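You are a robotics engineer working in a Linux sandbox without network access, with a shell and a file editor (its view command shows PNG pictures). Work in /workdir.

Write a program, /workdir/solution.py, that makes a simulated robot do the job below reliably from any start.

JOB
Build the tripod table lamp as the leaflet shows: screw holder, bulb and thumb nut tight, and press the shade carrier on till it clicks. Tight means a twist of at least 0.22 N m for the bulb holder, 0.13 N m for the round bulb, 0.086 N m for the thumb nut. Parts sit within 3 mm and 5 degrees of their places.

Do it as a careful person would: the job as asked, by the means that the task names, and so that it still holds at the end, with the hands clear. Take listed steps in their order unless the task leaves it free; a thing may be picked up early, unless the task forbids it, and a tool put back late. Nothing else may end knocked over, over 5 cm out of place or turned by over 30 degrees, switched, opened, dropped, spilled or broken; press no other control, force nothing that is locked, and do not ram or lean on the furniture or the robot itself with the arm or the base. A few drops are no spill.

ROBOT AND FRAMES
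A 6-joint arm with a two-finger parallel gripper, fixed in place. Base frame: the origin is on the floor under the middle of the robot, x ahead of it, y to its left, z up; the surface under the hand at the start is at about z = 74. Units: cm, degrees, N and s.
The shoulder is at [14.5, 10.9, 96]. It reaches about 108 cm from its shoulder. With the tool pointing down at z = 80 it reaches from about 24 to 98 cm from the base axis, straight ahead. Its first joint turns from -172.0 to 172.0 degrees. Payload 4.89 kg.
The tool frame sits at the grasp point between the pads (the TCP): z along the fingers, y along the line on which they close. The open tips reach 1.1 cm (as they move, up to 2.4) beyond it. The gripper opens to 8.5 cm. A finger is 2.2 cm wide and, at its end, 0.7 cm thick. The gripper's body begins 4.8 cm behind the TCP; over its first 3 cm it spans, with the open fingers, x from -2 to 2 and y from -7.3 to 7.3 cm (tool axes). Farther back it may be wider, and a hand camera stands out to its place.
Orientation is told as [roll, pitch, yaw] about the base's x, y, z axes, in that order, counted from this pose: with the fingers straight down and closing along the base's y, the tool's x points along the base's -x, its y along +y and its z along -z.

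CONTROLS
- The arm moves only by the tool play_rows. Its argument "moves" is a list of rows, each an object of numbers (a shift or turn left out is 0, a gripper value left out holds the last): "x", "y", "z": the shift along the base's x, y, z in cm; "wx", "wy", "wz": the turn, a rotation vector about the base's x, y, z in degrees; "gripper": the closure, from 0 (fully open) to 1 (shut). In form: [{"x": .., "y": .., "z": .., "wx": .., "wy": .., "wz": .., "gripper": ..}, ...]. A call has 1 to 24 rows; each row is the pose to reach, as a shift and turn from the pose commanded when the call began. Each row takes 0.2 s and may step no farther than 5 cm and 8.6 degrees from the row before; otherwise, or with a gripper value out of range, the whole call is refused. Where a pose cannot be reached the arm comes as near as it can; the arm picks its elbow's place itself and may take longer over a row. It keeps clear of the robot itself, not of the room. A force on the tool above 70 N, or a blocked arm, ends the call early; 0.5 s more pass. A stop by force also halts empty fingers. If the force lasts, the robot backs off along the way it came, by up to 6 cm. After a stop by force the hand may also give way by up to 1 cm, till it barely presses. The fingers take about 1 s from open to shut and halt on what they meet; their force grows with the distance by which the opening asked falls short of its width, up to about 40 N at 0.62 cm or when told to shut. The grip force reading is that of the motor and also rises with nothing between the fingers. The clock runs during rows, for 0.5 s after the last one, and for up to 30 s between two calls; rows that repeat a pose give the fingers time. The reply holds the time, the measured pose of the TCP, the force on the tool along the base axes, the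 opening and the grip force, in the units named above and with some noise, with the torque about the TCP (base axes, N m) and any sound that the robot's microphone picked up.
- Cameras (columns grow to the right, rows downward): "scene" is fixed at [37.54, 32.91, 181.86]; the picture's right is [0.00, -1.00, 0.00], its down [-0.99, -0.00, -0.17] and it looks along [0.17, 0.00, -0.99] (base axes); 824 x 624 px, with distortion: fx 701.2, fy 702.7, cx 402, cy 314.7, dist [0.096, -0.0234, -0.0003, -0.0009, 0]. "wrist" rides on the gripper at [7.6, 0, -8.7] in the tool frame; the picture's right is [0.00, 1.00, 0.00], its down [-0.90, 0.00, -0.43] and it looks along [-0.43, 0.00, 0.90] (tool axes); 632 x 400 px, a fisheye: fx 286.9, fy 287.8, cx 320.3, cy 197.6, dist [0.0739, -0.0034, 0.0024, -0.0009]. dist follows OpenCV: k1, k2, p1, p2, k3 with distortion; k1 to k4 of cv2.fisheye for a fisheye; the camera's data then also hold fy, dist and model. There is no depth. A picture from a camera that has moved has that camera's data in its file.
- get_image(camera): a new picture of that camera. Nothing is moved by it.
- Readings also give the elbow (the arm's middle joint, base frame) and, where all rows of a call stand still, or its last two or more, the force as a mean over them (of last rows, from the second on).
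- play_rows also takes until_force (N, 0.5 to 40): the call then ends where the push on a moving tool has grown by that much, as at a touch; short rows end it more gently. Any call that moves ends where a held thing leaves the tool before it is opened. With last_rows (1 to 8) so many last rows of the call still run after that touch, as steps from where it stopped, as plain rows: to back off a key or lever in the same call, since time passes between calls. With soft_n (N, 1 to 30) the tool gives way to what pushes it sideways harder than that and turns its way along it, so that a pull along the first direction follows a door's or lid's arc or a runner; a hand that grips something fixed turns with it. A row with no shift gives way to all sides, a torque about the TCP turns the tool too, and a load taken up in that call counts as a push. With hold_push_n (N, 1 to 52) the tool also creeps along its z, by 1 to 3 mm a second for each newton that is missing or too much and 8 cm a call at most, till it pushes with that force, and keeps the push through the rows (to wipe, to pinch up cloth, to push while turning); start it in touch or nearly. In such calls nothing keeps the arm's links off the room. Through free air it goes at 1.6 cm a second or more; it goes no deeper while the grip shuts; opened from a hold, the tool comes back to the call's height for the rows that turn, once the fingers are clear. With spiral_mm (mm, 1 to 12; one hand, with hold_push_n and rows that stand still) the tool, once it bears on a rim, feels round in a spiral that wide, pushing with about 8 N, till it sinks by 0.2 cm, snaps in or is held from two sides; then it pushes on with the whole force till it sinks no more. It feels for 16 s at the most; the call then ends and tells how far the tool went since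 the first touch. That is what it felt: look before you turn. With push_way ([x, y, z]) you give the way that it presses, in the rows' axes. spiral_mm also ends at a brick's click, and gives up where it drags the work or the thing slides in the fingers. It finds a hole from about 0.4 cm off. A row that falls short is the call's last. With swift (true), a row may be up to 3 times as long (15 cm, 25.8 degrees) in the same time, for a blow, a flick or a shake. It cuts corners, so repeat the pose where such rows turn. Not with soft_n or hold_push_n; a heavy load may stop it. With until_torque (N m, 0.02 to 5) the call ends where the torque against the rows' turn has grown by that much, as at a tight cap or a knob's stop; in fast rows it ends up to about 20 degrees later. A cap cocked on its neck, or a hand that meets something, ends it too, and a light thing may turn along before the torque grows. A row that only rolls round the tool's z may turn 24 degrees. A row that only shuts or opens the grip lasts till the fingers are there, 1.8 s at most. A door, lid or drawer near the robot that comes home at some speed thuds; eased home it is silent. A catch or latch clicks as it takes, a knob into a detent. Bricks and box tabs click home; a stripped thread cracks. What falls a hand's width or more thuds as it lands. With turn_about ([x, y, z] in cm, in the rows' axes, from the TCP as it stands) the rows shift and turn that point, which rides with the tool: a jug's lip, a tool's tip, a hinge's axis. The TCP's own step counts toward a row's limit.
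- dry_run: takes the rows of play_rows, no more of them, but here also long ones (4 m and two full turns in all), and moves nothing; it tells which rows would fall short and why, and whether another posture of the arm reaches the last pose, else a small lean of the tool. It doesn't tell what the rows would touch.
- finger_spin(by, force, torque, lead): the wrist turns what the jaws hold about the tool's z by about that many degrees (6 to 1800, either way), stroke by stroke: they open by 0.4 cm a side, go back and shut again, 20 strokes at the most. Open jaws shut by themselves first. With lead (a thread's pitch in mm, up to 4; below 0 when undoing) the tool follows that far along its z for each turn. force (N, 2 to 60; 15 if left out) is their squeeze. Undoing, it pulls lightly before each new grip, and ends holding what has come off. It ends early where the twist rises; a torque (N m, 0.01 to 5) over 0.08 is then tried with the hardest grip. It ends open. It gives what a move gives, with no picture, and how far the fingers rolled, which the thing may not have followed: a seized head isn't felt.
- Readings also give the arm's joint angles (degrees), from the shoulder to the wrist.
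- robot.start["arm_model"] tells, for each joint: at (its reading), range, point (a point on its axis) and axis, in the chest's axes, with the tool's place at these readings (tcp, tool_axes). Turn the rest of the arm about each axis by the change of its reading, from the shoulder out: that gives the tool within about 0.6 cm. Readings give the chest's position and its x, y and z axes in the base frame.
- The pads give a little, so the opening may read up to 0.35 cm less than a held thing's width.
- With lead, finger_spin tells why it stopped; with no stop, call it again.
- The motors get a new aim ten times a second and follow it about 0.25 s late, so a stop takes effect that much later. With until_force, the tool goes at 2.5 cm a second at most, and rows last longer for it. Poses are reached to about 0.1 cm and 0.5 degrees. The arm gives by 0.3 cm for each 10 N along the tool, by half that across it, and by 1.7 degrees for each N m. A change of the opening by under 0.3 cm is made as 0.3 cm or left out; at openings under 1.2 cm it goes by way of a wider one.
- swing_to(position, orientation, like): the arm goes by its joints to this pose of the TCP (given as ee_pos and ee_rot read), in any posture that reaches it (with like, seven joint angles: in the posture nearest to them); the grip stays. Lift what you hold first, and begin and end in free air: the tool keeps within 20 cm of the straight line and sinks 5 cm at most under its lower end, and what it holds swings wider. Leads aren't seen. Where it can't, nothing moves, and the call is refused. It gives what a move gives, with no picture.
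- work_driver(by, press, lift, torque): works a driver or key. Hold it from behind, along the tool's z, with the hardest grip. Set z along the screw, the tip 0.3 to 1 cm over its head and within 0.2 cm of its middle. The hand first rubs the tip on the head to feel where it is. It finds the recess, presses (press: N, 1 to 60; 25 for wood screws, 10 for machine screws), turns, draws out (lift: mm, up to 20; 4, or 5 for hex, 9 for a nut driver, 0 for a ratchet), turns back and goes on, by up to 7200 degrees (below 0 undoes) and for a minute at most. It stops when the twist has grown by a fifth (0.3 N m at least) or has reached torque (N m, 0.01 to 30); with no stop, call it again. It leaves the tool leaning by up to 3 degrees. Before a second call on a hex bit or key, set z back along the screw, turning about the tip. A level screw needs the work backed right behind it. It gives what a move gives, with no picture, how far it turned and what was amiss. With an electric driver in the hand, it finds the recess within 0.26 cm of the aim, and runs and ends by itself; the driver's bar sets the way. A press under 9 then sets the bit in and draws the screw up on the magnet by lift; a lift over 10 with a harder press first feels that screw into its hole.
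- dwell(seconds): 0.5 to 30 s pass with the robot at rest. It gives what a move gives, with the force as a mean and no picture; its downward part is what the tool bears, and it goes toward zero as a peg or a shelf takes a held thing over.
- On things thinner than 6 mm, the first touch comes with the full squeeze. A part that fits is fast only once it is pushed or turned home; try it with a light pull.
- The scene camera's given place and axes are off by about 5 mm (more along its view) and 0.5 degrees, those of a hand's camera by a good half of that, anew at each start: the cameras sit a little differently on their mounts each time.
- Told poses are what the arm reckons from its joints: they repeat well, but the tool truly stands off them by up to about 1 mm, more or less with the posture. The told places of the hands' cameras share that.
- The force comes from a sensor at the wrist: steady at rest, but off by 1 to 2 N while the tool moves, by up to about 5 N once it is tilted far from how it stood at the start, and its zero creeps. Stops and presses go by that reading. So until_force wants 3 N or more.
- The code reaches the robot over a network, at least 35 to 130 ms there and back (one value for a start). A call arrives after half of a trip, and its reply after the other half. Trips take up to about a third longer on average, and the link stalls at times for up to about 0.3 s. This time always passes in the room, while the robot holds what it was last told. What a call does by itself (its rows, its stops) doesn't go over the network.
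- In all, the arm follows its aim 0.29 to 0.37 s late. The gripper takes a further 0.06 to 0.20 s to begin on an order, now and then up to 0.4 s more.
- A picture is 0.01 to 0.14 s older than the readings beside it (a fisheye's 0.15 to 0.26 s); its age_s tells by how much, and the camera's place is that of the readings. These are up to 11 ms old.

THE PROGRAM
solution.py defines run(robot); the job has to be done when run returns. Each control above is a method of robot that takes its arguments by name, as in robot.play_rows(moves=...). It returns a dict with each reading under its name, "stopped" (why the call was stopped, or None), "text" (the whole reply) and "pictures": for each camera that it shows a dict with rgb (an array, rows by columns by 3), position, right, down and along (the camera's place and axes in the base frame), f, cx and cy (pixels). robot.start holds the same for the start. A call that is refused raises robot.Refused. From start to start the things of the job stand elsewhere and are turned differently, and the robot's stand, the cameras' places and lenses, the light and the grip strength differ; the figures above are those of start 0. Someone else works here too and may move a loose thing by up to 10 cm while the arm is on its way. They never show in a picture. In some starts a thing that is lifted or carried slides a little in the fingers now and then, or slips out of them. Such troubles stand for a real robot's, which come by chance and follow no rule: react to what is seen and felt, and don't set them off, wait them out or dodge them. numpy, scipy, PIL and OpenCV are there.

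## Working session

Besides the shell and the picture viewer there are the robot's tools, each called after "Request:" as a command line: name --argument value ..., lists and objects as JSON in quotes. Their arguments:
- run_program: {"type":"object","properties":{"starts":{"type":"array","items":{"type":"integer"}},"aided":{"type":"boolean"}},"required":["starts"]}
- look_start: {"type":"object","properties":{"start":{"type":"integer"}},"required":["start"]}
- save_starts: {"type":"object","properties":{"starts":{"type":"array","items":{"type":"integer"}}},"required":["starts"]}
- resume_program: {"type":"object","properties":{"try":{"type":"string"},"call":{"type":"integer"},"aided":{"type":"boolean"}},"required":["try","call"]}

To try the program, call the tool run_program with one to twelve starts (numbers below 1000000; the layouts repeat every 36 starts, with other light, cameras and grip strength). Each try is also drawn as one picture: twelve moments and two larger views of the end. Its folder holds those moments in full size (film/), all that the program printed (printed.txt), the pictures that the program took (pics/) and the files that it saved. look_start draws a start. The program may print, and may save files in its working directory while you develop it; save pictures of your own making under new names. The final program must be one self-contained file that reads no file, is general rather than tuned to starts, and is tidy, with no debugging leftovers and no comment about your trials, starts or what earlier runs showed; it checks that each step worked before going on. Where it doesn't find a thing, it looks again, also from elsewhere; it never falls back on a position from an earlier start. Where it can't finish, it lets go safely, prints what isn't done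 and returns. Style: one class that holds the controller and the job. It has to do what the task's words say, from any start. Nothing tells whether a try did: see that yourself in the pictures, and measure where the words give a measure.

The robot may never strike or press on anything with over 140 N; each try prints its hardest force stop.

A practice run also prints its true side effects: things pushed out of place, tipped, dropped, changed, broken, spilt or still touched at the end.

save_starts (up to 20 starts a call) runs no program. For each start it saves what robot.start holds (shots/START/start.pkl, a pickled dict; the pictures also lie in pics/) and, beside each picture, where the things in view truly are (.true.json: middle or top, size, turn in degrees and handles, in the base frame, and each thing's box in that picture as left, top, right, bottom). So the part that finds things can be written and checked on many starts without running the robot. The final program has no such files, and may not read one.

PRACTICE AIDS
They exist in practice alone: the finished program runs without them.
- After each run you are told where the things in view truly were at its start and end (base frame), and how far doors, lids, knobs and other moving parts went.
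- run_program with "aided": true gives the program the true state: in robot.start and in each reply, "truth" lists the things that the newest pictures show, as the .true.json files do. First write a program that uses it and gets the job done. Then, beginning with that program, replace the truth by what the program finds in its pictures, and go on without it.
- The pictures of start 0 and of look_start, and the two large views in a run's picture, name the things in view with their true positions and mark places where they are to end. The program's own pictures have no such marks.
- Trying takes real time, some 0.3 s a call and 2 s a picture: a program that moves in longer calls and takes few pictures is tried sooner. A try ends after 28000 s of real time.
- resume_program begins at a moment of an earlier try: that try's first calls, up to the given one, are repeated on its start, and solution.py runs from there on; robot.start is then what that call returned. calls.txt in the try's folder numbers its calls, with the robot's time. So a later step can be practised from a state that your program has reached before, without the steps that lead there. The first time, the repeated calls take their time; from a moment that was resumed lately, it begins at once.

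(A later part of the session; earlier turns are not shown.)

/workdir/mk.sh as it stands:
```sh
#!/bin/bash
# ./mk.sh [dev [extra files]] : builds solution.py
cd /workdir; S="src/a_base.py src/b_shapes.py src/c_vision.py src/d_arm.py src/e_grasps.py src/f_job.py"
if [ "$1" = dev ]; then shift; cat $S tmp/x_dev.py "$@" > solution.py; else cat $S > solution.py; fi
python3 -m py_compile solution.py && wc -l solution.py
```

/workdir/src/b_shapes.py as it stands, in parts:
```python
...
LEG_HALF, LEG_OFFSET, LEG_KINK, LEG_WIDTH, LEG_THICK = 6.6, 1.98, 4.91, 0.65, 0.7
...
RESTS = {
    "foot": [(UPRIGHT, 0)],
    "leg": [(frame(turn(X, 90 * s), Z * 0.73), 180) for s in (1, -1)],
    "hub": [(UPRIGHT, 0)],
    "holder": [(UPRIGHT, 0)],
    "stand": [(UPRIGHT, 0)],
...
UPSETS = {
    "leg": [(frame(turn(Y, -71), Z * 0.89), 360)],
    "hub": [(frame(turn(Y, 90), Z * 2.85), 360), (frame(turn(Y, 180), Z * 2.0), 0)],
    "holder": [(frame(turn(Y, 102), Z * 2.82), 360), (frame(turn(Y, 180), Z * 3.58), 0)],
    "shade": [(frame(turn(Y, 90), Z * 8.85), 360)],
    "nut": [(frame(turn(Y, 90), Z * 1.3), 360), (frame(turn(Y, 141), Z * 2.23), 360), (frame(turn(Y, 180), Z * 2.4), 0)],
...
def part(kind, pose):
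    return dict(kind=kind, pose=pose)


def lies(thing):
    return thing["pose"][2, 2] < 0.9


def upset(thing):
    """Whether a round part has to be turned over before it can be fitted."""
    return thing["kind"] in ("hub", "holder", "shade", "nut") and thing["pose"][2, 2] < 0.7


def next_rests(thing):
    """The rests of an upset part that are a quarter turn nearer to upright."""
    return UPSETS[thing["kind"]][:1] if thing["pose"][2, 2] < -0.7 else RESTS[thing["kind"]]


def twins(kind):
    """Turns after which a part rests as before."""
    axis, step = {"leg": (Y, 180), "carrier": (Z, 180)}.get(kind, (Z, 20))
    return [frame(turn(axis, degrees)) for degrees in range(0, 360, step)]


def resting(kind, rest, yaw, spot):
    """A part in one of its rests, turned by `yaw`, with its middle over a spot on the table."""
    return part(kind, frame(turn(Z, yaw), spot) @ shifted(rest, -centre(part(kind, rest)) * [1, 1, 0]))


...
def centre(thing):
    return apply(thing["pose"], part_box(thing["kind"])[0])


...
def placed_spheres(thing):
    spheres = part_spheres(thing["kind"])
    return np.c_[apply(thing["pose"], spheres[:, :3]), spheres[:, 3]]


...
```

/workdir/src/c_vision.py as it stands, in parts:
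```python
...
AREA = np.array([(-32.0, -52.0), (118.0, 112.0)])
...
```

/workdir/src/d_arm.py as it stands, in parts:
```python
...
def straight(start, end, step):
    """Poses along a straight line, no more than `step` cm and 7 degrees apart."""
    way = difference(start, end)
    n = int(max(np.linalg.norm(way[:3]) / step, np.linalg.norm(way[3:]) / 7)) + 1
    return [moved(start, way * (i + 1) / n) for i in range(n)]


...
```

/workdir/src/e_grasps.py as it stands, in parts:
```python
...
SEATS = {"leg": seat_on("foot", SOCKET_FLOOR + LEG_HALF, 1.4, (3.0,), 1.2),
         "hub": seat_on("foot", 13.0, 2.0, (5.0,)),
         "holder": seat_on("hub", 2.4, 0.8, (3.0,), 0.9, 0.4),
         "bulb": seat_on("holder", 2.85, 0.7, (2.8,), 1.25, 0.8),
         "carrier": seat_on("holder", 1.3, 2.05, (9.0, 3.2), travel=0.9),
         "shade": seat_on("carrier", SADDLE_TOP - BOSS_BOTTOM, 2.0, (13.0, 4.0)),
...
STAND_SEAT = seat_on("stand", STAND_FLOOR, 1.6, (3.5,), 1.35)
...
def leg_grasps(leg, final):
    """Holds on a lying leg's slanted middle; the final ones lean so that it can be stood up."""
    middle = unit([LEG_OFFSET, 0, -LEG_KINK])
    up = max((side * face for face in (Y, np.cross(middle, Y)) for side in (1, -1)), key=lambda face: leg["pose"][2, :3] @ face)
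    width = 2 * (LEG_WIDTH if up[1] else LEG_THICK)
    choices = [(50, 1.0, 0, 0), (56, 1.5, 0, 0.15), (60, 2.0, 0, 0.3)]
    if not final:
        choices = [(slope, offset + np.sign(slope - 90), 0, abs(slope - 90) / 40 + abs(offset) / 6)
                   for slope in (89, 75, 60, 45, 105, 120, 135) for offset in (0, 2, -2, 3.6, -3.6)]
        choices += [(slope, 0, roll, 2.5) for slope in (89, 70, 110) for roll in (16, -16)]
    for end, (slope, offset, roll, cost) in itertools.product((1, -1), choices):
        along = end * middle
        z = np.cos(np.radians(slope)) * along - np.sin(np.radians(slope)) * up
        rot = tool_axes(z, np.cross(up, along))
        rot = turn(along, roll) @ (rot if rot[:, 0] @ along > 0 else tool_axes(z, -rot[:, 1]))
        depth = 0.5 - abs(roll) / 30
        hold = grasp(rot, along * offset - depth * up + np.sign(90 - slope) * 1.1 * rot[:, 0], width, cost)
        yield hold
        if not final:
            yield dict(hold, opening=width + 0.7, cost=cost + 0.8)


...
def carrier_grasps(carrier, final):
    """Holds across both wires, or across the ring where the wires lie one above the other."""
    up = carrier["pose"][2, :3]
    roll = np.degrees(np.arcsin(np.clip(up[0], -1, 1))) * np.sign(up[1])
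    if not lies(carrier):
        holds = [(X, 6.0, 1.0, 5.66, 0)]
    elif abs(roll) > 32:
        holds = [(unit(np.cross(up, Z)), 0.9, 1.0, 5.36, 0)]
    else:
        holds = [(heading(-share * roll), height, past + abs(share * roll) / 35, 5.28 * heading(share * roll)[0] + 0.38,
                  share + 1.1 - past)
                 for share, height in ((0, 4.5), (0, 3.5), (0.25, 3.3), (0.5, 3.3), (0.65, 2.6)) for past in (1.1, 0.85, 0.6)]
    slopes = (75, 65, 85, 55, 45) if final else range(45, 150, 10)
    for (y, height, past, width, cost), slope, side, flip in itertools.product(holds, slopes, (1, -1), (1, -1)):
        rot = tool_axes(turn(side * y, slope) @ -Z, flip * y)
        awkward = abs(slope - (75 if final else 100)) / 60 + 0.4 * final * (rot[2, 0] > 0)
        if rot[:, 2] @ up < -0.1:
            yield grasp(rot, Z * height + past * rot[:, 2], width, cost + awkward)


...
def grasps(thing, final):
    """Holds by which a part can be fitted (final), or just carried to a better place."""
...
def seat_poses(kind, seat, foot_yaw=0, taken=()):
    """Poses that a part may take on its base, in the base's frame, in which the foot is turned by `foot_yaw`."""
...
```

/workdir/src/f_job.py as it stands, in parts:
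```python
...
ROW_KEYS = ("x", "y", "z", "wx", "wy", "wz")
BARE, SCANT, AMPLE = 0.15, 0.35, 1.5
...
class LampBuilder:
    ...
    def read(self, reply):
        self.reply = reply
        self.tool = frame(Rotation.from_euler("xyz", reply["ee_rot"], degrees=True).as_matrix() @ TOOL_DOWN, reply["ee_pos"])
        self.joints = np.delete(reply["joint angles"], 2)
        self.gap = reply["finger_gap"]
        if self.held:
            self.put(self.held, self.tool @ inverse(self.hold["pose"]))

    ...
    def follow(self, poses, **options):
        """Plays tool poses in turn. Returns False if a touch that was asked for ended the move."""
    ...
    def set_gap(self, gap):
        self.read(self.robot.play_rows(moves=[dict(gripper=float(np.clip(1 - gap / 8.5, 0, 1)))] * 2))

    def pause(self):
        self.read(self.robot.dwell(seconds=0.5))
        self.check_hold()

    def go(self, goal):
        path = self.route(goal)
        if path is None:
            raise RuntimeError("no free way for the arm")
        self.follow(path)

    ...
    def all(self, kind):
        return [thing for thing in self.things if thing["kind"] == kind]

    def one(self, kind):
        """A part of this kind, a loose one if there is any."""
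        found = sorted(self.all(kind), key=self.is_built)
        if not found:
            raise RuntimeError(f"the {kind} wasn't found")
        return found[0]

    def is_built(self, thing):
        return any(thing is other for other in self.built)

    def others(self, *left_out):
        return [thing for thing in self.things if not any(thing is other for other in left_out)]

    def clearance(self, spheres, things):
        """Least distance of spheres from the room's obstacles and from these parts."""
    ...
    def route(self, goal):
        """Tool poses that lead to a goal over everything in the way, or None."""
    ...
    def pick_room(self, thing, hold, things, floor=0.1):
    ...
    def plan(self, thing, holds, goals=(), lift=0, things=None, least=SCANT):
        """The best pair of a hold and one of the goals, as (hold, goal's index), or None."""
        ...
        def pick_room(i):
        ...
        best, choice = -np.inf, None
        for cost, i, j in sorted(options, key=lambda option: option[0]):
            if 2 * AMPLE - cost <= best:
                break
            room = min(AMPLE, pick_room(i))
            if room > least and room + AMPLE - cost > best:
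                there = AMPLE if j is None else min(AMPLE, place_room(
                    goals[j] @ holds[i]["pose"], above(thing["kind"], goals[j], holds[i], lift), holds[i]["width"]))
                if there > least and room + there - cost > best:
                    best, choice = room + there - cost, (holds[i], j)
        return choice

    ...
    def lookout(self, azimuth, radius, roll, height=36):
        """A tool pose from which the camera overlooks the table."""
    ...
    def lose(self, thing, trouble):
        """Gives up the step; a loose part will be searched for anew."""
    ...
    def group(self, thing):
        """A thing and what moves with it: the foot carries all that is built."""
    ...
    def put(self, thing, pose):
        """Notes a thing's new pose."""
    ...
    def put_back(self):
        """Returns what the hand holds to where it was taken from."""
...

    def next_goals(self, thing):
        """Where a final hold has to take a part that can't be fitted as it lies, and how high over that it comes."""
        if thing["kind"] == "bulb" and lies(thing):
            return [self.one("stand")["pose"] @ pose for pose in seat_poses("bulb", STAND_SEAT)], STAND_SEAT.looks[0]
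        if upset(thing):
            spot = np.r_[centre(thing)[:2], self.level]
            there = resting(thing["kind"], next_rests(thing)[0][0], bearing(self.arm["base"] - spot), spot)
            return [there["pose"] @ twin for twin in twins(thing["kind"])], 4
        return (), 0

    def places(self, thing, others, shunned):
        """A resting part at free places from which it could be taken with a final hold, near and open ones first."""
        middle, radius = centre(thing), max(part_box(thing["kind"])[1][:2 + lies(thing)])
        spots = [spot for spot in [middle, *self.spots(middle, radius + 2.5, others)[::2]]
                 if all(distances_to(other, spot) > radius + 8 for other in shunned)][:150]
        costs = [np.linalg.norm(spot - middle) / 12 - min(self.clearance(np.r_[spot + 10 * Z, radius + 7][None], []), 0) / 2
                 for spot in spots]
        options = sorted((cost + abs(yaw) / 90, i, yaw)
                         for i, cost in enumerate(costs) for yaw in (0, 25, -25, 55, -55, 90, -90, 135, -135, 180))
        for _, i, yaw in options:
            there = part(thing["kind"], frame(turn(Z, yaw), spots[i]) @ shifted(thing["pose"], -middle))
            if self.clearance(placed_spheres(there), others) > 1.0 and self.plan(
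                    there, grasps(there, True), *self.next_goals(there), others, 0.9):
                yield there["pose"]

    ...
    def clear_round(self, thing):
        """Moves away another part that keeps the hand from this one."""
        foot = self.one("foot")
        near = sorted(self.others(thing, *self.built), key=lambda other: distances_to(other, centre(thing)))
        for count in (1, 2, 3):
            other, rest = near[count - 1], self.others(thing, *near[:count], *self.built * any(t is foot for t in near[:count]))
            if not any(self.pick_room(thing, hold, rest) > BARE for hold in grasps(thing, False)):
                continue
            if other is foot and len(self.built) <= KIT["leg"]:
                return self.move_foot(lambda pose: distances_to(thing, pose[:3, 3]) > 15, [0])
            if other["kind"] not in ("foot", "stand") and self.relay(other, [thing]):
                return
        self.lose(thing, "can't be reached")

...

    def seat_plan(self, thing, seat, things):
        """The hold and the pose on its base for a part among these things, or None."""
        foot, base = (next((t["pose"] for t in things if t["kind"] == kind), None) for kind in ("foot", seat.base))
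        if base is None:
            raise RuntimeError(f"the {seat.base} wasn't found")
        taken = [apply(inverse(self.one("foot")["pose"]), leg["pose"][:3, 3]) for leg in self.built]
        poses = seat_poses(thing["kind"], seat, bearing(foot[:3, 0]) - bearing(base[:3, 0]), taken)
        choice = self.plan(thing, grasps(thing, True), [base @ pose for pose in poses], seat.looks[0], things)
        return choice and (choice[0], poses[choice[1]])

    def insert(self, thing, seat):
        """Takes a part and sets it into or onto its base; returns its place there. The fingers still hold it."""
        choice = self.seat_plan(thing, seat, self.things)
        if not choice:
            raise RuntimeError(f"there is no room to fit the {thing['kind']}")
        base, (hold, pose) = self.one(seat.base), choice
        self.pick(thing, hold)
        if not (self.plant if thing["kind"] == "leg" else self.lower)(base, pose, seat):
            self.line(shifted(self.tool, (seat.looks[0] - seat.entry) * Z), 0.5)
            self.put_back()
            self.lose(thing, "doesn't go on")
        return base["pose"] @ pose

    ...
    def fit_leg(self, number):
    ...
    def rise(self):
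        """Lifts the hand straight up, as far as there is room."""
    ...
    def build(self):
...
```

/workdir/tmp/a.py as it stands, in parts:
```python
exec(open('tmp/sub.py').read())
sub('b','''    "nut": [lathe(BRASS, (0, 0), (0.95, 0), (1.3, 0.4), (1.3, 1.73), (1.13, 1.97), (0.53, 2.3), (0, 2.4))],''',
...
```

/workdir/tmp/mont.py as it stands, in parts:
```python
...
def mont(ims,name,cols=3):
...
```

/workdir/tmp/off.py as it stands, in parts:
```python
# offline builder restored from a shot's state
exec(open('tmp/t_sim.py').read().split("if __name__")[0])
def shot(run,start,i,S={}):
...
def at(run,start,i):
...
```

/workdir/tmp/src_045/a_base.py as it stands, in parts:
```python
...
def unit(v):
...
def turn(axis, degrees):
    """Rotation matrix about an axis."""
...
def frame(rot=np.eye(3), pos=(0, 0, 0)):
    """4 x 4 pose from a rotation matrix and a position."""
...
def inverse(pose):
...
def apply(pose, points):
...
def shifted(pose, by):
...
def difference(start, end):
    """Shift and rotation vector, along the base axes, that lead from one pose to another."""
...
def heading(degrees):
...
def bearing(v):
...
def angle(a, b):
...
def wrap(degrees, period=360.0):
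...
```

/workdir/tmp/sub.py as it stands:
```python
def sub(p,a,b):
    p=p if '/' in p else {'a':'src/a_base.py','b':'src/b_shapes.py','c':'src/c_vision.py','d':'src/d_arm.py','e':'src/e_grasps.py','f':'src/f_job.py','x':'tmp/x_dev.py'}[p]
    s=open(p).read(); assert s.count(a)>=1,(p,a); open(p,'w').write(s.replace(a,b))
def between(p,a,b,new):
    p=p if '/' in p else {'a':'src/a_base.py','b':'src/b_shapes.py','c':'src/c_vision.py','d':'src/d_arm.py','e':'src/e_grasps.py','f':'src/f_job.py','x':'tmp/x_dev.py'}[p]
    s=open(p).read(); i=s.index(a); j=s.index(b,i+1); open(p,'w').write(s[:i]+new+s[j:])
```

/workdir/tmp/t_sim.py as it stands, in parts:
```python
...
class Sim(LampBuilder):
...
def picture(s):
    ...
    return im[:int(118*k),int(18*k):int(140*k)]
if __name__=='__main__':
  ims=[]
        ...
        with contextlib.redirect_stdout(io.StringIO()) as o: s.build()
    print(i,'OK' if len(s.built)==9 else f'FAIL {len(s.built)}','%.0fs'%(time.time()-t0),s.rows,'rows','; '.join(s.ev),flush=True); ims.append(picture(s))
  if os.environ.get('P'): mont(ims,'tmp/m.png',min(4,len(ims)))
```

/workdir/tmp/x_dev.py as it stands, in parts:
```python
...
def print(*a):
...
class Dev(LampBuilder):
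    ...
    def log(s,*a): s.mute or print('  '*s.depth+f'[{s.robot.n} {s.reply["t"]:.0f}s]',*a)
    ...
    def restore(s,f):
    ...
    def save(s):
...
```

```bash
cd /workdir; cat > tmp/t_chaos.py <<'EOF'
# mock: the whole job with one part dropped or moved at a random pick
exec(open('tmp/t_sim.py').read().split("if __name__")[0])
import io,contextlib
class Chaos(Sim):
    def __init__(s,seed,kind=None,how=None):
        super().__init__(seed%36); s.rng=rng=np.random.default_rng(seed)
        s.how=how or rng.choice(['drop','move']); s.kind=kind or rng.choice(['leg','leg','leg','hub','holder','bulb','carrier','carrier','shade','shade','nut','nut']+['foot']*(s.how=='move'))
        s.count=rng.integers(3) if s.kind=='leg' else rng.integers(2) if s.kind=='bulb' and s.how=='drop' else 0
        if s.kind=='foot': s.count=0
    def free(s,u,t):
        c=centre(u); ix=(c[:2]-AREA[0]).astype(int)
        return s.clearance(placed_spheres(u),s.others(*s.group(t)))>-.15 and ndimage.distance_transform_edt(s.table)[tuple(ix)]>1.5
    def pick(s,t,hold,lift=4.0):
        hit=t['kind']==s.kind and s.count==0
        if t['kind']==s.kind: s.count-=1
        if not hit: return super().pick(t,hold,lift)
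        rng=s.rng; c=centre(t); kind=t['kind']
        for _ in range(2000):
            if s.how=='move' and not(kind=='bulb' and not lies(t)):
                u=part(kind,frame(turn(Z,rng.uniform(-30,30)),c+heading(rng.uniform(0,360))*rng.uniform(3,10))@shifted(t['pose'],-c))
            else:
                R=RESTS[kind]*2+(UPSETS.get(kind,[]) if kind!='shade' else []); f=rng.uniform()**2*(s.how=='drop')
                spot=np.r_[((1-f)*c+f*centre(s.one('foot')))[:2]+rng.normal(0,6,2),74]; u=resting(kind,R[rng.integers(len(R))][0],rng.uniform(0,360),spot)
            if s.free(u,t): break
        s.put(t,u['pose']); s.ev.append('<<%s %s t%.0f gap %.1f r %.0f>>'%(s.how,kind,angle(t['pose'][:3,2],Z),s.clearance(placed_spheres(u),s.others(*s.group(t))),np.linalg.norm((centre(t)-s.arm['base'])[:2])))
        raise RuntimeError('chaos')
    def attempt(s,step):
        for k in range(4):
            if k:
                try: s.rise(); s.gap=8.5; s.go(s.lookout(60,50,0,40)); s.put_back()
                except RuntimeError as e: s.ev.append(f'** {e}')
            if Sim.attempt(s,step): return True
            if s.ev[-1]=='** chaos': s.ev.pop()
            elif k and s.ev[-1] in s.ev[:-1]: break
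        return False
if __name__=='__main__':
  for a in sys.argv[1:]:
    a=a.split(','); s=Chaos(int(a[0]),*a[1:]); t0=time.time(); ims=[picture(s)]
    if V: s.build()
    else:
        with contextlib.redirect_stdout(io.StringIO()) as o: s.build()
    print(','.join(a),'OK' if len(s.built)==9 else f'FAIL {len(s.built)}','%.0fs'%(time.time()-t0),'; '.join(s.ev),flush=True)
    if os.environ.get('P'): mont(ims+[picture(s)],'tmp/m.png',2)
EOF
cat > tmp/chaos.sh <<'EOF'
#!/bin/bash
cd /workdir; export OMP_NUM_THREADS=1 OPENBLAS_NUM_THREADS=1
echo "$@" | tr ' ' '\n' | xargs -P2 -I{} sh -c "timeout ${T:-200} python3 tmp/t_chaos.py {} 2>&1 | tail -1 | grep . || echo {} timeout"
EOF
chmod +x tmp/chaos.sh
python3 - <<'EOF'
exec(open('tmp/sub.py').read())
sub('e','''    """Holds on a lying leg's slanted middle; the final ones lean so that it can be stood up."""
    middle = unit([LEG_OFFSET, 0, -LEG_KINK])
''','''    """Holds on a lying leg's slanted middle; the final ones lean so that it can be stood up with the hand clear of the rod."""
    middle = unit([LEG_OFFSET, 0, -LEG_KINK])
''')
sub('e','''    for end, (slope, offset, roll, cost) in itertools.product((1, -1), choices):
''','''    ends = (np.sign(up[0]),) if final and not up[1] else (1, -1)
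    for end, (slope, offset, roll, cost) in itertools.product(ends, choices):
''')
EOF
cat > tmp/t72.py <<'EOF'
exec(open('tmp/off.py').read())
s,v=at('057',72,59); s.built.append([t for t in s.all('leg') if not s.is_built(t) and t['pose'][2,3]>78][0]) if len(s.built)<2 else 0
s.go(s.lookout(30,50,0,40)); t0=time.time()
s.attempt(lambda:s.fit_leg(3)); print(s.ev,len(s.built),time.time()-t0)
EOF
V=1 python3 tmp/t72.py
```

```text
  pick leg [58.7  0.  74.9] tilt 4 room 1.96 [-14.1  29.8 113.  138.9  90.5  -7.9]
  pick leg [64.   6.  74.9] tilt 37 room 3.00 [-7.2 46.2 79.7 88.9 90.6 -0.7]
['relay leg 8 t71'] 3 1.1569304466247559
```

```bash
cd /workdir; ls runs/057_start72/ck*; cat > tmp/x4.py <<'EOF'
def MAIN(d):
    d.restore('/workdir/runs/057_start72/ck_282.pkl'); d.build()
EOF
./mk.sh dev tmp/x4.py; (nohup tmp/chaos.sh $(seq 100 180) > tmp/chaos1.txt 2>&1 &)
```

```text
runs/057_start72/ck_0.pkl
runs/057_start72/ck_113.pkl
runs/057_start72/ck_155.pkl
runs/057_start72/ck_282.pkl
2223 solution.py
```

Request:
resume_program --try "057_start72" --call 282 --aided true

```text
start 72: the program ran to its end; ended at 1804 s after 533 calls; force stops 0; side effects: none; picture: runs/058_start72/film.png
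truly, at the start (base frame, cm): lamp foot middle [66.3, 32.3, 82.1], turned -66.0 degrees; lamp leg middle [68.3, 17.3, 74.7], turned -88.0 degrees; lamp leg middle [66.9, 6.7, 74.7], turned -90.0 degrees; lamp leg middle [69.1, -4.3, 74.7], turned -98.0 degrees; lamp hub middle [48.6, 31.4, 75.0], turned -42.0 degrees; drum shade middle [77.5, 55.9, 79.3], turned 176.0 degrees; bulb holder middle [41.1, 11.5, 75.8], turned 0.0 degrees; round bulb middle [50.6, 6.4, 75.5], turned 42.0 degrees; shade carrier middle [49.5, 47.7, 75.8], turned 8.0 degrees; thumb nut middle [61.6, 61.4, 75.2], turned 57.0 degrees; bulb stand middle [56.0, -4.5, 75.0], turned -90.0 degrees; block letter middle [53.0, -12.5, 77.4], turned -90.0 degrees; lamp leaflet middle [89.6, 16.2, 87.3], turned -91.0 degrees
truly, at the end (base frame, cm): lamp foot middle [68.2, 24.1, 82.1], turned -6.0 degrees; lamp leg middle [67.8, 20.7, 81.6], turned -96.0 degrees; lamp leg middle [65.5, 26.1, 81.6], turned 144.0 degrees; lamp hub middle [68.1, 24.1, 88.0], turned -46.0 degrees; drum shade middle [68.1, 24.0, 95.3], turned -7.0 degrees; bulb holder middle [68.2, 24.1, 90.8], turned -39.0 degrees; round bulb middle [68.2, 24.1, 94.4], turned -175.0 degrees; shade carrier middle [68.2, 24.1, 95.4], turned -6.0 degrees; thumb nut middle [68.1, 24.0, 101.8], turned -139.0 degrees; bulb stand middle [55.8, -4.4, 75.0], turned -92.0 degrees
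The lamp is built.
real 592 s cpu 39 s mem 175 MB
```

```bash
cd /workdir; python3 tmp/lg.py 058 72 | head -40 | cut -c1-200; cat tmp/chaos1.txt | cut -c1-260
```

```text
0 fit_leg
 0 relay leg
 0 pick leg [59. . 75.] cost .36 q [-14. 30. 113. 139. 91. -8.]
 5 refit leg [0] OK .62 moved [-.12 -.03 . . . .08] err [-.22 -.01 .04] tilt 71.0/71
 12 held gap 1.48 F [-.3, -.4, .5]
 12 set_down
 15 hold leg 1 .83 -> .94 (107) in tool [-.03 -. -.26 -.1 3.64 .13] err [-.2 -.02 .25] tilt 74.7/71
 sinks z 74.72
 23 refit leg [2] OK .62 moved [.12 .01 . -. -. .47] err [-.08 .01 -.01] tilt 71.0/71
 23 insert leg
 23 pick leg [64. 6. 75.] cost .15 q [-7. 46. 79. 89. 91. -1.]
 26 refit leg [3] OK .65 moved [.05 -.04 . . . -.34] err [-.03 -.04 -.01] tilt 71.0/71
 33 held gap 1.51 F [-.9, -1.2, 1.0]
 36 refit foot [4] OK .79 moved [.13 -.07 -.06 . . .19] err [.01 -. -.06] tilt .0/0 yaw .2
 36 hold leg 4 .60 -> .69 (84) in tool [.31 -.03 -.1 -.24 -.9 .21] err [-.21 .12 -.3] tilt 22.3/22
 sinks z 76.44 76.25 76.28 76.27 76.29
 55 stand_up corner [-.06 .19 1.01] pivot -.0 F [-1.4 1.76 .7]
 sinks z 74.83
 61 refit leg [5] OK .48 moved [-.21 .06 -.01 .14 -.4 -.31] err [-.24 .11 -.07] tilt .4/0
61 choose_site
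 61 insert bulb
 61 pick bulb [51. 10. 74.] cost .00 q [-27. 21. 133. 143. 64. 65.]
 65 refit bulb [6] OK .96 moved [.07 -.1 .04 .04 -. .] err [-.11 -.1 .02] tilt 70.9/74
 72 held gap 3.67 F [-1.3, -1.2, .3]
 76 refit stand [7] OK .91 moved [.01 -.03 . . . .] err [-.12 .05 .] tilt .0/0
 76 hold bulb 7 .57 -> .84 (83) in tool [.1 -.02 .03 -.43 .29 .23] err [-.03 -.01 .11] tilt .5/3
 sinks z 76.08
 85 refit stand [8] OK .90 moved [.03 -. . . . .] err [-.1 .04 .] tilt .0/0
 85 tip rise -.08 8 .83 -> .85 (82) moved [.01 . .01] err [-.03 -.02 .08] tilt .8/2
 sinks z 74.59 74.55
 97 refit bulb [9] OK .87 moved [.03 .11 .08 .21 .03 .03] err [.04 -.06 .03] tilt .2/0
 97 relay nut
 97 pick nut [61. 61. 74.] cost .30 q [37. 54. 71. 136. 85. -22.]
 102 refit nut [10] OK .83 moved [.06 -.05 . . . .] err [-.1 -.02 .] tilt .0/0
 109 held gap 2.69 F [-1.1, -.3, .2]
 109 set_down
 112 hold nut 11 .75 -> .88 (51) in tool [.08 .04 -.18 -. .01 .01] err [-.18 -.17 .14] tilt .2/1
 sinks z 74.16
 120 refit nut [12] OK .82 moved [-.02 .12 . . . .] err [-.12 .02 .] tilt .0/0
 120 carry_foot 1.8
100 OK 7s foot 0/-40; <<move nut t0 gap 3.0 r 61>>
IndexError: list index out of range
102 OK 7s foot 0/-20; <<drop leg t90 gap 1.6 r 62>>; relay leg 0 t90; relay nut 9 t0
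104 OK 8s foot 0/20; foot 1/-60; relay bulb 0 t74; <<move nut t0 gap 3.0 r 60>>
103 OK 11s foot 0/-100; foot 14/0; <<move holder t0 gap 3.0 r 49>>
106 OK 10s <<move foot t0 gap 3.0 r 72>>; foot 0/-20; foot 0/-120
105 OK 14s foot 0/-40; foot 0/-120; <<drop carrier t0 gap 1.3 r 87>>; relay carrier 0 t0X; foot 29/0^; foot 8/0
107 FAIL 6 8s foot 0/40; foot 4/0; <<drop carrier t101 gap 1.0 r 83>>; ** there is no room to fit the carrier; ** there is no room to fit the carrier
108 OK 17s foot 2/-60; <<drop nut t180 gap 3.0 r 81>>; relay nut 17 t90; relay nut 0 t0; foot 20/0
109 OK 11s foot 0/-120; relay nut 16 t0; foot 28/0; <<move carrier t101 gap 3.0 r 55>>
110 OK 15s <<move foot t0 gap 1.7 r 62>>; foot 2/-60; foot 2/40; foot 8/0
112 OK 8s foot 0/-80; <<drop leg t71 gap 2.4 r 66>>; foot 0/-80
111 OK 26s foot 0/-100; <<drop leg t90 gap 3.0 r 79>>; foot 0/80; foot 22/0; (16s)
113 OK 12s foot 0/-120; <<drop leg t90 gap 0.1 r 78>>; foot 6/0
114 OK 17s foot 2/0; foot 9/0; <<drop shade t0 gap 3.0 r 83>>
115 OK 11s foot 0/-120; relay carrier 8 t101; foot 28/0^; <<move shade t0 gap 1.2 r 86>>
116 OK 10s foot 0/-40; <<drop leg t90 gap 1.9 r 70>>; foot 0/20; foot 0/-140
117 OK 23s foot 0/20; foot 0/-60; foot 28/0; <<drop nut t141 gap 3.0 r 87>>; relay nut 15 t90; relay nut 3 t0; (13s)
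118 OK 21s foot 0/-20; foot 0/100; foot 2/0; <<drop nut t141 gap 2.2 r 62>>; relay nut 9 t141; relay nut 0 t90; relay nut 0 t0
119 OK 13s foot 0/-60; foot 0/-20; foot 0/-120; relay bulb 13 t72; foot 8/0; <<drop nut t0 gap 3.0 r 66>>; relay nut 3 t0
120 OK 11s foot 2/-40; foot 0/-120; foot 2/0; <<drop nut t90 gap 3.0 r 62>>; relay nut 0 t0
121 OK 14s foot 9/0; <<drop carrier t0 gap 3.0 r 63>>
122 OK 11s foot 4/20; foot 0/-120; foot 10/0; <<move nut t0 gap 3.0 r 80>>
123 OK 10s foot 0/-20; foot 0/-20; relay holder 9 t0; foot 7/0; <<drop shade t0 gap 1.4 r 73>>
124 OK 11s foot 0/-40; foot 0/-120; foot 4/0; <<move nut t0 gap 3.0 r 64>>
126 OK 6s <<drop leg t71 gap 2.1 r 86>>; foot 0/-60; relay leg 0 t71
127 OK 7s foot 0/-20; <<move leg t90 gap 1.5 r 60>>; foot 0/-60
125 OK 18s foot 0/-60; foot 6/0; (12s); <<drop nut t90 gap 3.0 r 63>>; relay nut 1 t0
129 OK 8s foot 0/-140; <<move holder t0 gap 3.0 r 50>>
128 OK 12s foot 0/-40; foot 28/0^; <<move shade t0 gap 2.5 r 89>>
130 OK 12s relay leg 14 t90; foot 0/-100; relay holder 20 t0; <<move bulb t74 gap 0.2 r 68>>; relay nut 22 t0; foot 29/0
132 OK 14s <<move leg t90 gap 0.3 r 77>>; foot 0/40; foot 2/-120; relay bulb 26 t72; foot 23/0
133 OK 17s <<move foot t0 gap 3.0 r 69>>; foot 0/-60; foot 0/-120; relay shade 44 t0; relay nut 15 t0; foot 4/0
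134 OK 14s <<move foot t0 gap 0.3 r 52>>; foot 0/-40; relay holder 10 t0; foot 19/0
135 OK 10s foot 0/20; foot 0/-60; foot 26/0^; <<drop carrier t101 gap 3.0 r 49>>
136 OK 8s <<move leg t90 gap 3.0 r 72>>; foot 0/-40
137 OK 12s foot 0/-20; foot 0/-120; foot 5/0; <<drop nut t90 gap 3.0 r 72>>; relay nut 0 t0
138 OK 8s foot 0/-20; relay leg 0 t90; foot 0/60; relay nut 9 t0; <<move carrier t101 gap 3.0 r 65>>
139 OK 11s foot 0/-100; foot 14/0; <<drop bulb t74 gap 1.5 r 59>>
140 OK 8s foot 0/20; foot 1/-60; relay bulb 0 t74; <<move shade t0 gap 3.0 r 85>>
141 OK 14s foot 0/-40; foot 0/-120; relay carrier 26 t101; foot 41/0^; <<drop shade t0 gap 2.6 r 60>>
142 OK 10s foot 0/60; <<drop leg t90 gap 0.6 r 62>>; foot 3/0
143 OK 9s foot 0/40; foot 4/0; <<move bulb t71 gap 3.0 r 48>>
144 OK 11s foot 2/-60; relay nut 5 t0; foot 9/0; <<drop shade t0 gap 3.0 r 84>>
145 OK 11s foot 0/-120; relay nut 16 t0; foot 28/0; <<move carrier t101 gap 3.0 r 58>>
146 OK 9s foot 0/-60; foot 0/-100; <<move nut t0 gap 3.0 r 60>>
131 timeout
148 OK 7s foot 0/-80; <<drop carrier t0 gap 3.0 r 44>>
149 OK 12s foot 0/-120; <<drop leg t90 gap 3.0 r 87>>; foot 6/0
150 OK 16s <<move leg t90 gap 1.4 r 75>>; foot 2/0; foot 9/0
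151 OK 10s foot 0/-120; <<move carrier t101 gap 3.0 r 74>>; foot 28/0^
152 OK 8s foot 0/-40; <<move leg t90 gap 2.9 r 72>>; foot 0/-120
153 OK 11s <<move foot t0 gap 1.0 r 80>>; foot 0/20; foot 0/-60; foot 25/0^
147 OK 91s foot 0/-100; foot 22/0; (14s); <<drop nut t141 gap 3.0 r 76>>; relay nut 21 t141; relay nut 8 t90; relay nut 6 t0; (71s)
154 OK 14s foot 0/-20; foot 0/100; foot 2/0; <<drop carrier t101 gap 3.0 r 50>>
155 OK 11s foot 0/-60; foot 0/-20; foot 0/-120; relay bulb 13 t72; foot 8/0; <<drop hub t0 gap 2.0 r 66>>
156 OK 10s <<move leg t90 gap 0.4 r 82>>; foot 0/40; relay leg 6 t90; foot 0/-80; foot 4/0
157 OK 15s foot 9/0; <<drop hub t0 gap 3.0 r 67>>
158 OK 14s foot 4/20; foot 0/-120; foot 10/0; <<drop nut t141 gap 3.0 r 67>>; relay nut 4 t90; relay nut 0 t0
159 OK 9s foot 0/-20; foot 0/-20; relay holder 9 t0; foot 7/0; <<move nut t0 gap 3.0 r 70>>
160 OK 10s foot 0/-40; foot 0/-120; foot 4/0; <<drop carrier t0 gap 3.0 r 80>>
162 OK 7s foot 2/20; foot 0/-60; <<move leg t90 gap 3.0 r 70>>
161 OK 17s foot 0/-60; foot 6/0; <<move carrier t101 gap 2.0 r 56>>
163 OK 8s foot 0/-20; foot 0/-60; <<drop shade t0 gap 3.0 r 74>>
165 OK 9s foot 0/-140; <<move carrier t101 gap 3.0 r 61>>
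164 OK 12s <<move leg t90 gap 2.3 r 70>>; foot 0/-40; foot 28/0^
166 OK 12s relay leg 14 t90; foot 0/-100; relay holder 20 t0; relay nut 22 t0; foot 29/0; <<move shade t0 gap 1.2 r 80>>
167 OK 16s foot 0/-120; <<move leg t90 gap 1.6 r 82>>; relay bulb 18 t74; foot 16/0
168 OK 14s foot 0/40; foot 2/-120; relay bulb 26 t72; foot 23/0; <<drop hub t0 gap 1.5 r 68>>
169 OK 18s foot 0/60; foot 3/20; relay shade 29 t0; relay nut 15 t0; foot 12/0; <<move carrier t101 gap 3.0 r 87>>
170 OK 16s foot 0/20; foot 0/-60; relay holder 8 t0; foot 23/0; <<move nut t0 gap 3.0 r 72>>
171 OK 10s foot 0/20; foot 0/-60; <<move leg t90 gap 0.7 r 81>>; foot 26/0^
172 OK 7s foot 0/-40; <<drop leg t71 gap 0.6 r 73>>; relay leg 6 t71; foot 0/40
173 OK 12s foot 0/-20; foot 0/-120; <<move leg t90 gap 0.9 r 66>>; foot 5/0
174 OK 18s foot 0/-20; relay leg 0 t90; foot 0/60; <<drop nut t180 gap 3.0 r 63>>; relay nut 0 t90; relay nut 0 t0; foot 7/0
175 OK 12s foot 0/-100; foot 14/0; <<move carrier t101 gap 3.0 r 72>>
176 OK 8s foot 0/20; foot 1/-60; relay bulb 0 t74; <<drop nut t0 gap 3.0 r 62>>
178 OK 9s foot 0/60; foot 4/-120; <<move shade t0 gap 0.9 r 79>>
177 OK 14s foot 0/-40; foot 0/-120; <<move carrier t101 gap 0.0 r 96>>; relay carrier 29 t101; foot 41/0^
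179 OK 10s foot 0/40; foot 4/0; <<move nut t0 gap 3.0 r 84>>
180 OK 11s foot 2/-60; relay nut 5 t0; foot 9/0; <<drop carrier t0 gap 3.0 r 62>>
```

```bash
cd /workdir; python3 - <<'EOF'
exec(open('tmp/sub.py').read())
between('f','''    def next_goals(self, thing):''','''    def places(self''','''    def next_goals(self, thing):
        """Where a final hold has to take a part next, as far as that is settled, and how high over that it comes."""
        kind = thing["kind"]
        if upset(thing):
            spot = np.r_[centre(thing)[:2], self.level]
            there = resting(kind, next_rests(thing)[0][0], bearing(self.arm["base"] - spot), spot)
            return [there["pose"] @ twin for twin in twins(kind)], 4
        seat = STAND_SEAT if kind == "bulb" and lies(thing) else SEATS[kind]
        if seat is STAND_SEAT or self.is_built(self.one(seat.base)):
            base, poses = self.free_seats(kind, seat, self.things)
            return [base @ pose for pose in poses], seat.looks[0]
        return (), 0

''')
between('f','''    def seat_plan(self''','''    def insert(self''','''    def free_seats(self, kind, seat, things):
        """The pose of a part's base among these things, and the poses that the part may take on it."""
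        foot, base = (next((t["pose"] for t in things if t["kind"] == name), None) for name in ("foot", seat.base))
        if base is None:
            raise RuntimeError(f"the {seat.base} wasn't found")
        taken = [apply(inverse(self.one("foot")["pose"]), leg["pose"][:3, 3]) for leg in self.built]
        return base, seat_poses(kind, seat, bearing(foot[:3, 0]) - bearing(base[:3, 0]), taken)

    def seat_plan(self, thing, seat, things):
        """The hold and the pose on its base for a part among these things, or None."""
        base, poses = self.free_seats(thing["kind"], seat, things)
        choice = self.plan(thing, grasps(thing, True), [base @ pose for pose in poses], seat.looks[0], things)
        return choice and (choice[0], poses[choice[1]])

''')
sub('f','if there > least and room + there - cost > best:','if there > min(least, SCANT) and room + there - cost > best:')
EOF
python3 tmp/t_chaos.py 107; V=1 python3 tmp/t_chaos.py 101 2>&1 | tail -20; V=1 timeout -s INT 60 python3 tmp/t_chaos.py 131 2>&1 | grep -v "^    " | tail -32
```

```text
107 OK 11s foot 0/40; foot 4/0; <<drop carrier t101 gap 1.0 r 83>>; relay carrier 5 t101
  File "/workdir/tmp/t_chaos.py", line 39, in <module>
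    if V: s.build()
          ~~~~~~~^^
  File "src/f_job.py", line 961, in build
    while steps and self.attempt(steps[0][1]):
                    ~~~~~~~~~~~~^^^^^^^^^^^^^
  File "/workdir/tmp/t_chaos.py", line 32, in attempt
    if Sim.attempt(s,step): return True
       ~~~~~~~~~~~^^^^^^^^
  File "<string>", line 60, in attempt
  File "src/f_job.py", line 813, in fit
    self.make_ready(thing)
    ~~~~~~~~~~~~~~~^^^^^^^
  File "src/f_job.py", line 564, in make_ready
    self.clear_round(thing)
    ~~~~~~~~~~~~~~~~^^^^^^^
  File "src/f_job.py", line 549, in clear_round
    other, rest = near[count - 1], self.others(thing, *near[:count], *self.built * any(t is foot for t in near[:count]))
                  ~~~~^^^^^^^^^^^
IndexError: list index out of range
  File "<string>", line 60, in attempt
  File "src/f_job.py", line 816, in fit
  File "<string>", line 47, in insert
  File "src/f_job.py", line 590, in insert
  File "/workdir/tmp/t_chaos.py", line 26, in pick
RuntimeError: chaos
  pick leg [73.3 48.6 74.7] tilt 34 room 1.02 [ 20.1  54.6  80.7 160.   65.9 138.4]
  pick leg [68.  53.7 74.7] tilt 40 room 3.00 [ 24.   54.2  87.4 173.1  63.9 144.4]
  pick foot [46.5 68.4 82.1] tilt 0 room 0.35 [ 49.7  45.9  59.3 105.2  90.  -58.5]
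  pick leg [62.5 58.5 74.7] tilt 30 room 3.00 [ 32.3  53.1  82.4 160.9  73.4 149. ]
  pick bulb [83.2 54.2 75.5] tilt 16 room 2.93 [ 25.5  71.2  36.  122.4  86.8  39.1]
  pick bulb [66.  48.  75.5] tilt 28 room 2.57 [22.8 64.4 43.4 84.2 74.4 31.6]
  pick foot [46.5 68.4 82.1] tilt 0 room 0.35 [ 49.7  45.9  59.3 105.2  90.    1.5]
  pick hub [52.7 37.6 75. ] tilt 0 room 3.00 [ 25.9  34.3 107.  141.3  90.    5.9]
  pick holder [41.  43.9 75.8] tilt 0 room 3.00 [ 37.7  29.6 113.5 143.1  90.   -2.3]
  pick bulb [64.  36.5 77.8] tilt 0 room 1.78 [ 20.9  38.9  90.1 128.9  90.   32.7]
  pick nut [28.1 70.9 75.2] tilt 0 room 3.00 [ 62.2  47.9  78.7 126.5  90.    2.2]
  pick nut [28.1 70.9 75.2] tilt 0 room 3.00 [ 62.2  47.9  78.7 126.5  90.    2.2]
Traceback (most recent call last):
  File "/workdir/tmp/t_chaos.py", line 39, in <module>
  File "src/f_job.py", line 961, in build
  File "/workdir/tmp/t_chaos.py", line 32, in attempt
  File "<string>", line 60, in attempt
  File "src/f_job.py", line 813, in fit
  File "src/f_job.py", line 563, in make_ready
  File "<string>", line 53, in relay
  File "src/f_job.py", line 535, in relay
  File "src/f_job.py", line 522, in places
  File "src/f_job.py", line 506, in next_goals
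  File "src/f_job.py", line 576, in free_seats
  File "src/e_grasps.py", line 153, in seat_poses
KeyboardInterrupt
```

```bash
cd /workdir; python3 - <<'EOF'
exec(open('tmp/sub.py').read())
sub('f','''        for count in (1, 2, 3):
            other, rest = near[count - 1], self.others(thing, *near[:count], *self.built * any(t is foot for t in near[:count]))
''','''        for count, other in enumerate(near[:3], 1):
            rest = self.others(thing, *(member for gone in near[:count] for member in self.group(gone)))
''')
EOF
cat > tmp/t_c2.py <<'EOF'
exec(open('tmp/t_chaos.py').read().split("if __name__=='__main__':\n  for a")[0])
ims=[]
for a in sys.argv[1:]:
    a=a.split(','); s=Chaos(int(a[0]),*a[1:])
    def attempt(step,s=s):
        return Sim.attempt(s,step)
    s.attempt=attempt; s.withdraw=lambda:0
    with contextlib.redirect_stdout(io.StringIO()): s.build()
    print(a,s.ev); ims.append(picture(s))
    for t in s.all(s.kind):
        if s.is_built(t): continue
        o=s.others(t); R=[(s.pick_room(t,h,o),s.pick_room(t,h,[])) for h in grasps(t,False)]; print(t['kind'],centre(t),'best room',np.max(R,0),'final',max(s.pick_room(t,h,o) for h in grasps(t,True)),'lamp',centre(s.one('foot')))
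mont(ims,'tmp/m.png',min(3,len(ims)))
EOF
python3 tmp/t_c2.py 101 131 147
```

```text
['101'] ['foot 0/-20', 'foot 0/-120', 'foot 5/0', '<<drop nut t141 gap 3.0 r 77>>', '** chaos']
nut [16.8 76.6 75.3] best room [-0.2  3. ] final -3.910742323113102 lamp [36.  70.  82.1]
['131'] ['foot 0/-120', 'relay bulb 18 t74', 'foot 16/0', '<<drop carrier t90 gap 3.0 r 61>>', '** chaos']Traceback (most recent call last):
  File "/workdir/tmp/t_c2.py", line 12, in <module>
    o=s.others(t); R=[(s.pick_room(t,h,o),s.pick_room(t,h,[])) for h in grasps(t,False)]; print(t['kind'],centre(t),'best room',np.max(R,0),'final',max(s.pick_room(t,h,o) for h in grasps(t,True)),'lamp',centre(s.one('foot')))
                                                                                                                                                    ~~~^^^^^^^^^^^^^^^^^^^^^^^^^^^^^^^^^^^^^^^^^^^^
ValueError: max() iterable argument is empty
```

View /workdir/tmp/m.png

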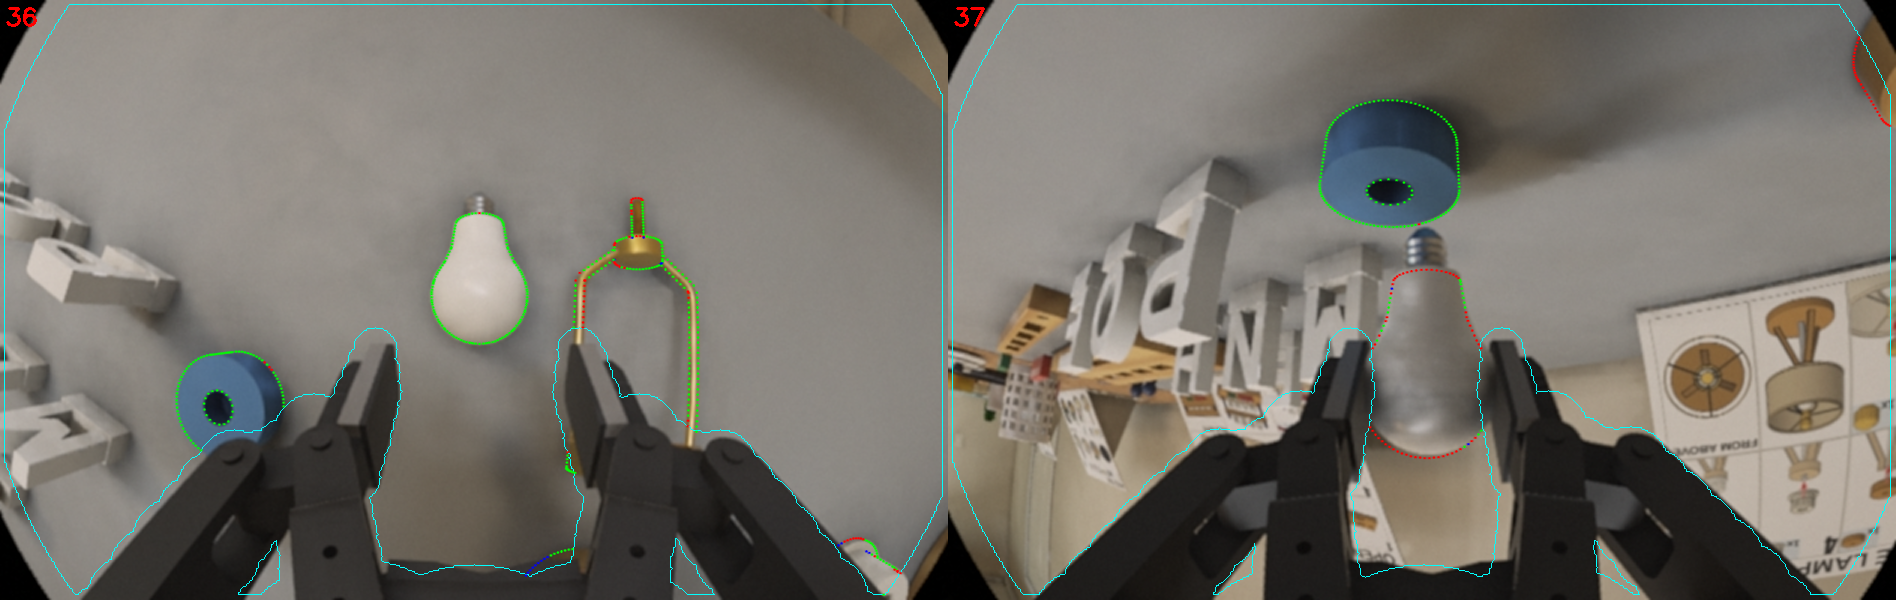

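```bash
cd /workdir; python3 - <<'EOF'
exec(open('tmp/sub.py').read())
sub('e','roll = np.degrees(np.arcsin(np.clip(up[0], -1, 1))) * np.sign(up[1])','roll = wrap(90 - bearing(up), 180)')
EOF
python3 - <<'EOF'
import numpy as np
for up in [(0.24,0.95,.19),(0.24,-0.95,.19),(-0.24,0.95,.19),(-0.24,-0.95,.19),(-1,0,0),(0.99,0.05,0)]:
    print(np.degrees(np.arcsin(up[0]))*np.sign(up[1]), (90-np.degrees(np.arctan2(up[1],up[0]))+90)%180-90)
EOF
python3 tmp/t_chaos.py 131
cat > tmp/x_drop.py <<'EOF'
class Dropper(Dev):
    def __init__(s,robot):
        super().__init__(robot); s.rng=np.random.default_rng(int(np.asarray(robot.start['pictures']['wrist']['rgb']).sum()))
        s.drops={k:int(s.rng.integers(3)) if k=='leg' else int(s.rng.integers(2)) if k=='bulb' else 0 for k in s.rng.choice(KINDS,NDROP,replace=False)}; s.armed=False; print('drops',s.drops)
    def pick(s,t,hold,lift=4.0):
        super().pick(t,hold,lift); k=t['kind']
        if k in s.drops:
            s.armed=s.drops[k]==0; s.drops[k]-=1
    def go(s,goal):
        if not(s.armed and s.held): return super().go(goal)
        s.armed=False; path=s.route(goal)
        if path is None: raise RuntimeError('no free way')
        k=int(s.rng.uniform()**1.7*0.8*len(path))
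        if k: s.follow(path[:k])
        P=[p for a,b in zip([s.tool]+path[k:k+3],path[k:k+3]) for p in straight(a,b,4.5)]; g=float(np.clip(1-(s.hold['width']+1.5)/8.5,0,1))
        s.log('DROP',s.held['kind'],k,len(path),centre(s.held))
        s.read(s.robot.play_rows(moves=[dict(zip(ROW_KEYS,map(float,difference(s.tool,p))),gripper=g) for p in P+P[-1:]]))
        s.set_gap(s.hold['width']+2.5); s.pause(); t,s.held=s.held,None; s.lose(t,'was dropped')
def run(robot):
    d=Dropper(robot)
    try: MAIN(d)
    except Exception: print(traceback.format_exc())
    finally: d.save(); print('real %.0f s cpu %.0f s mem %d MB'%(time.time()-d.t0,time.process_time(),resource.getrusage(0).ru_maxrss/1024))
KINDS=['leg','hub','holder','bulb','carrier','shade','nut']; NDROP=3
EOF
./mk.sh dev tmp/x_drop.py
```

```text
13.88654036262899 14.178064414706895
-13.88654036262899 -14.17806441470691
-13.88654036262899 -14.178064414706895
13.88654036262899 14.17806441470691
-0.0 -90.0
81.89038554400581 87.10873040377942
131 OK 18s foot 0/-120; relay bulb 18 t74; foot 16/0; <<drop carrier t90 gap 3.0 r 61>>
2252 solution.py
```

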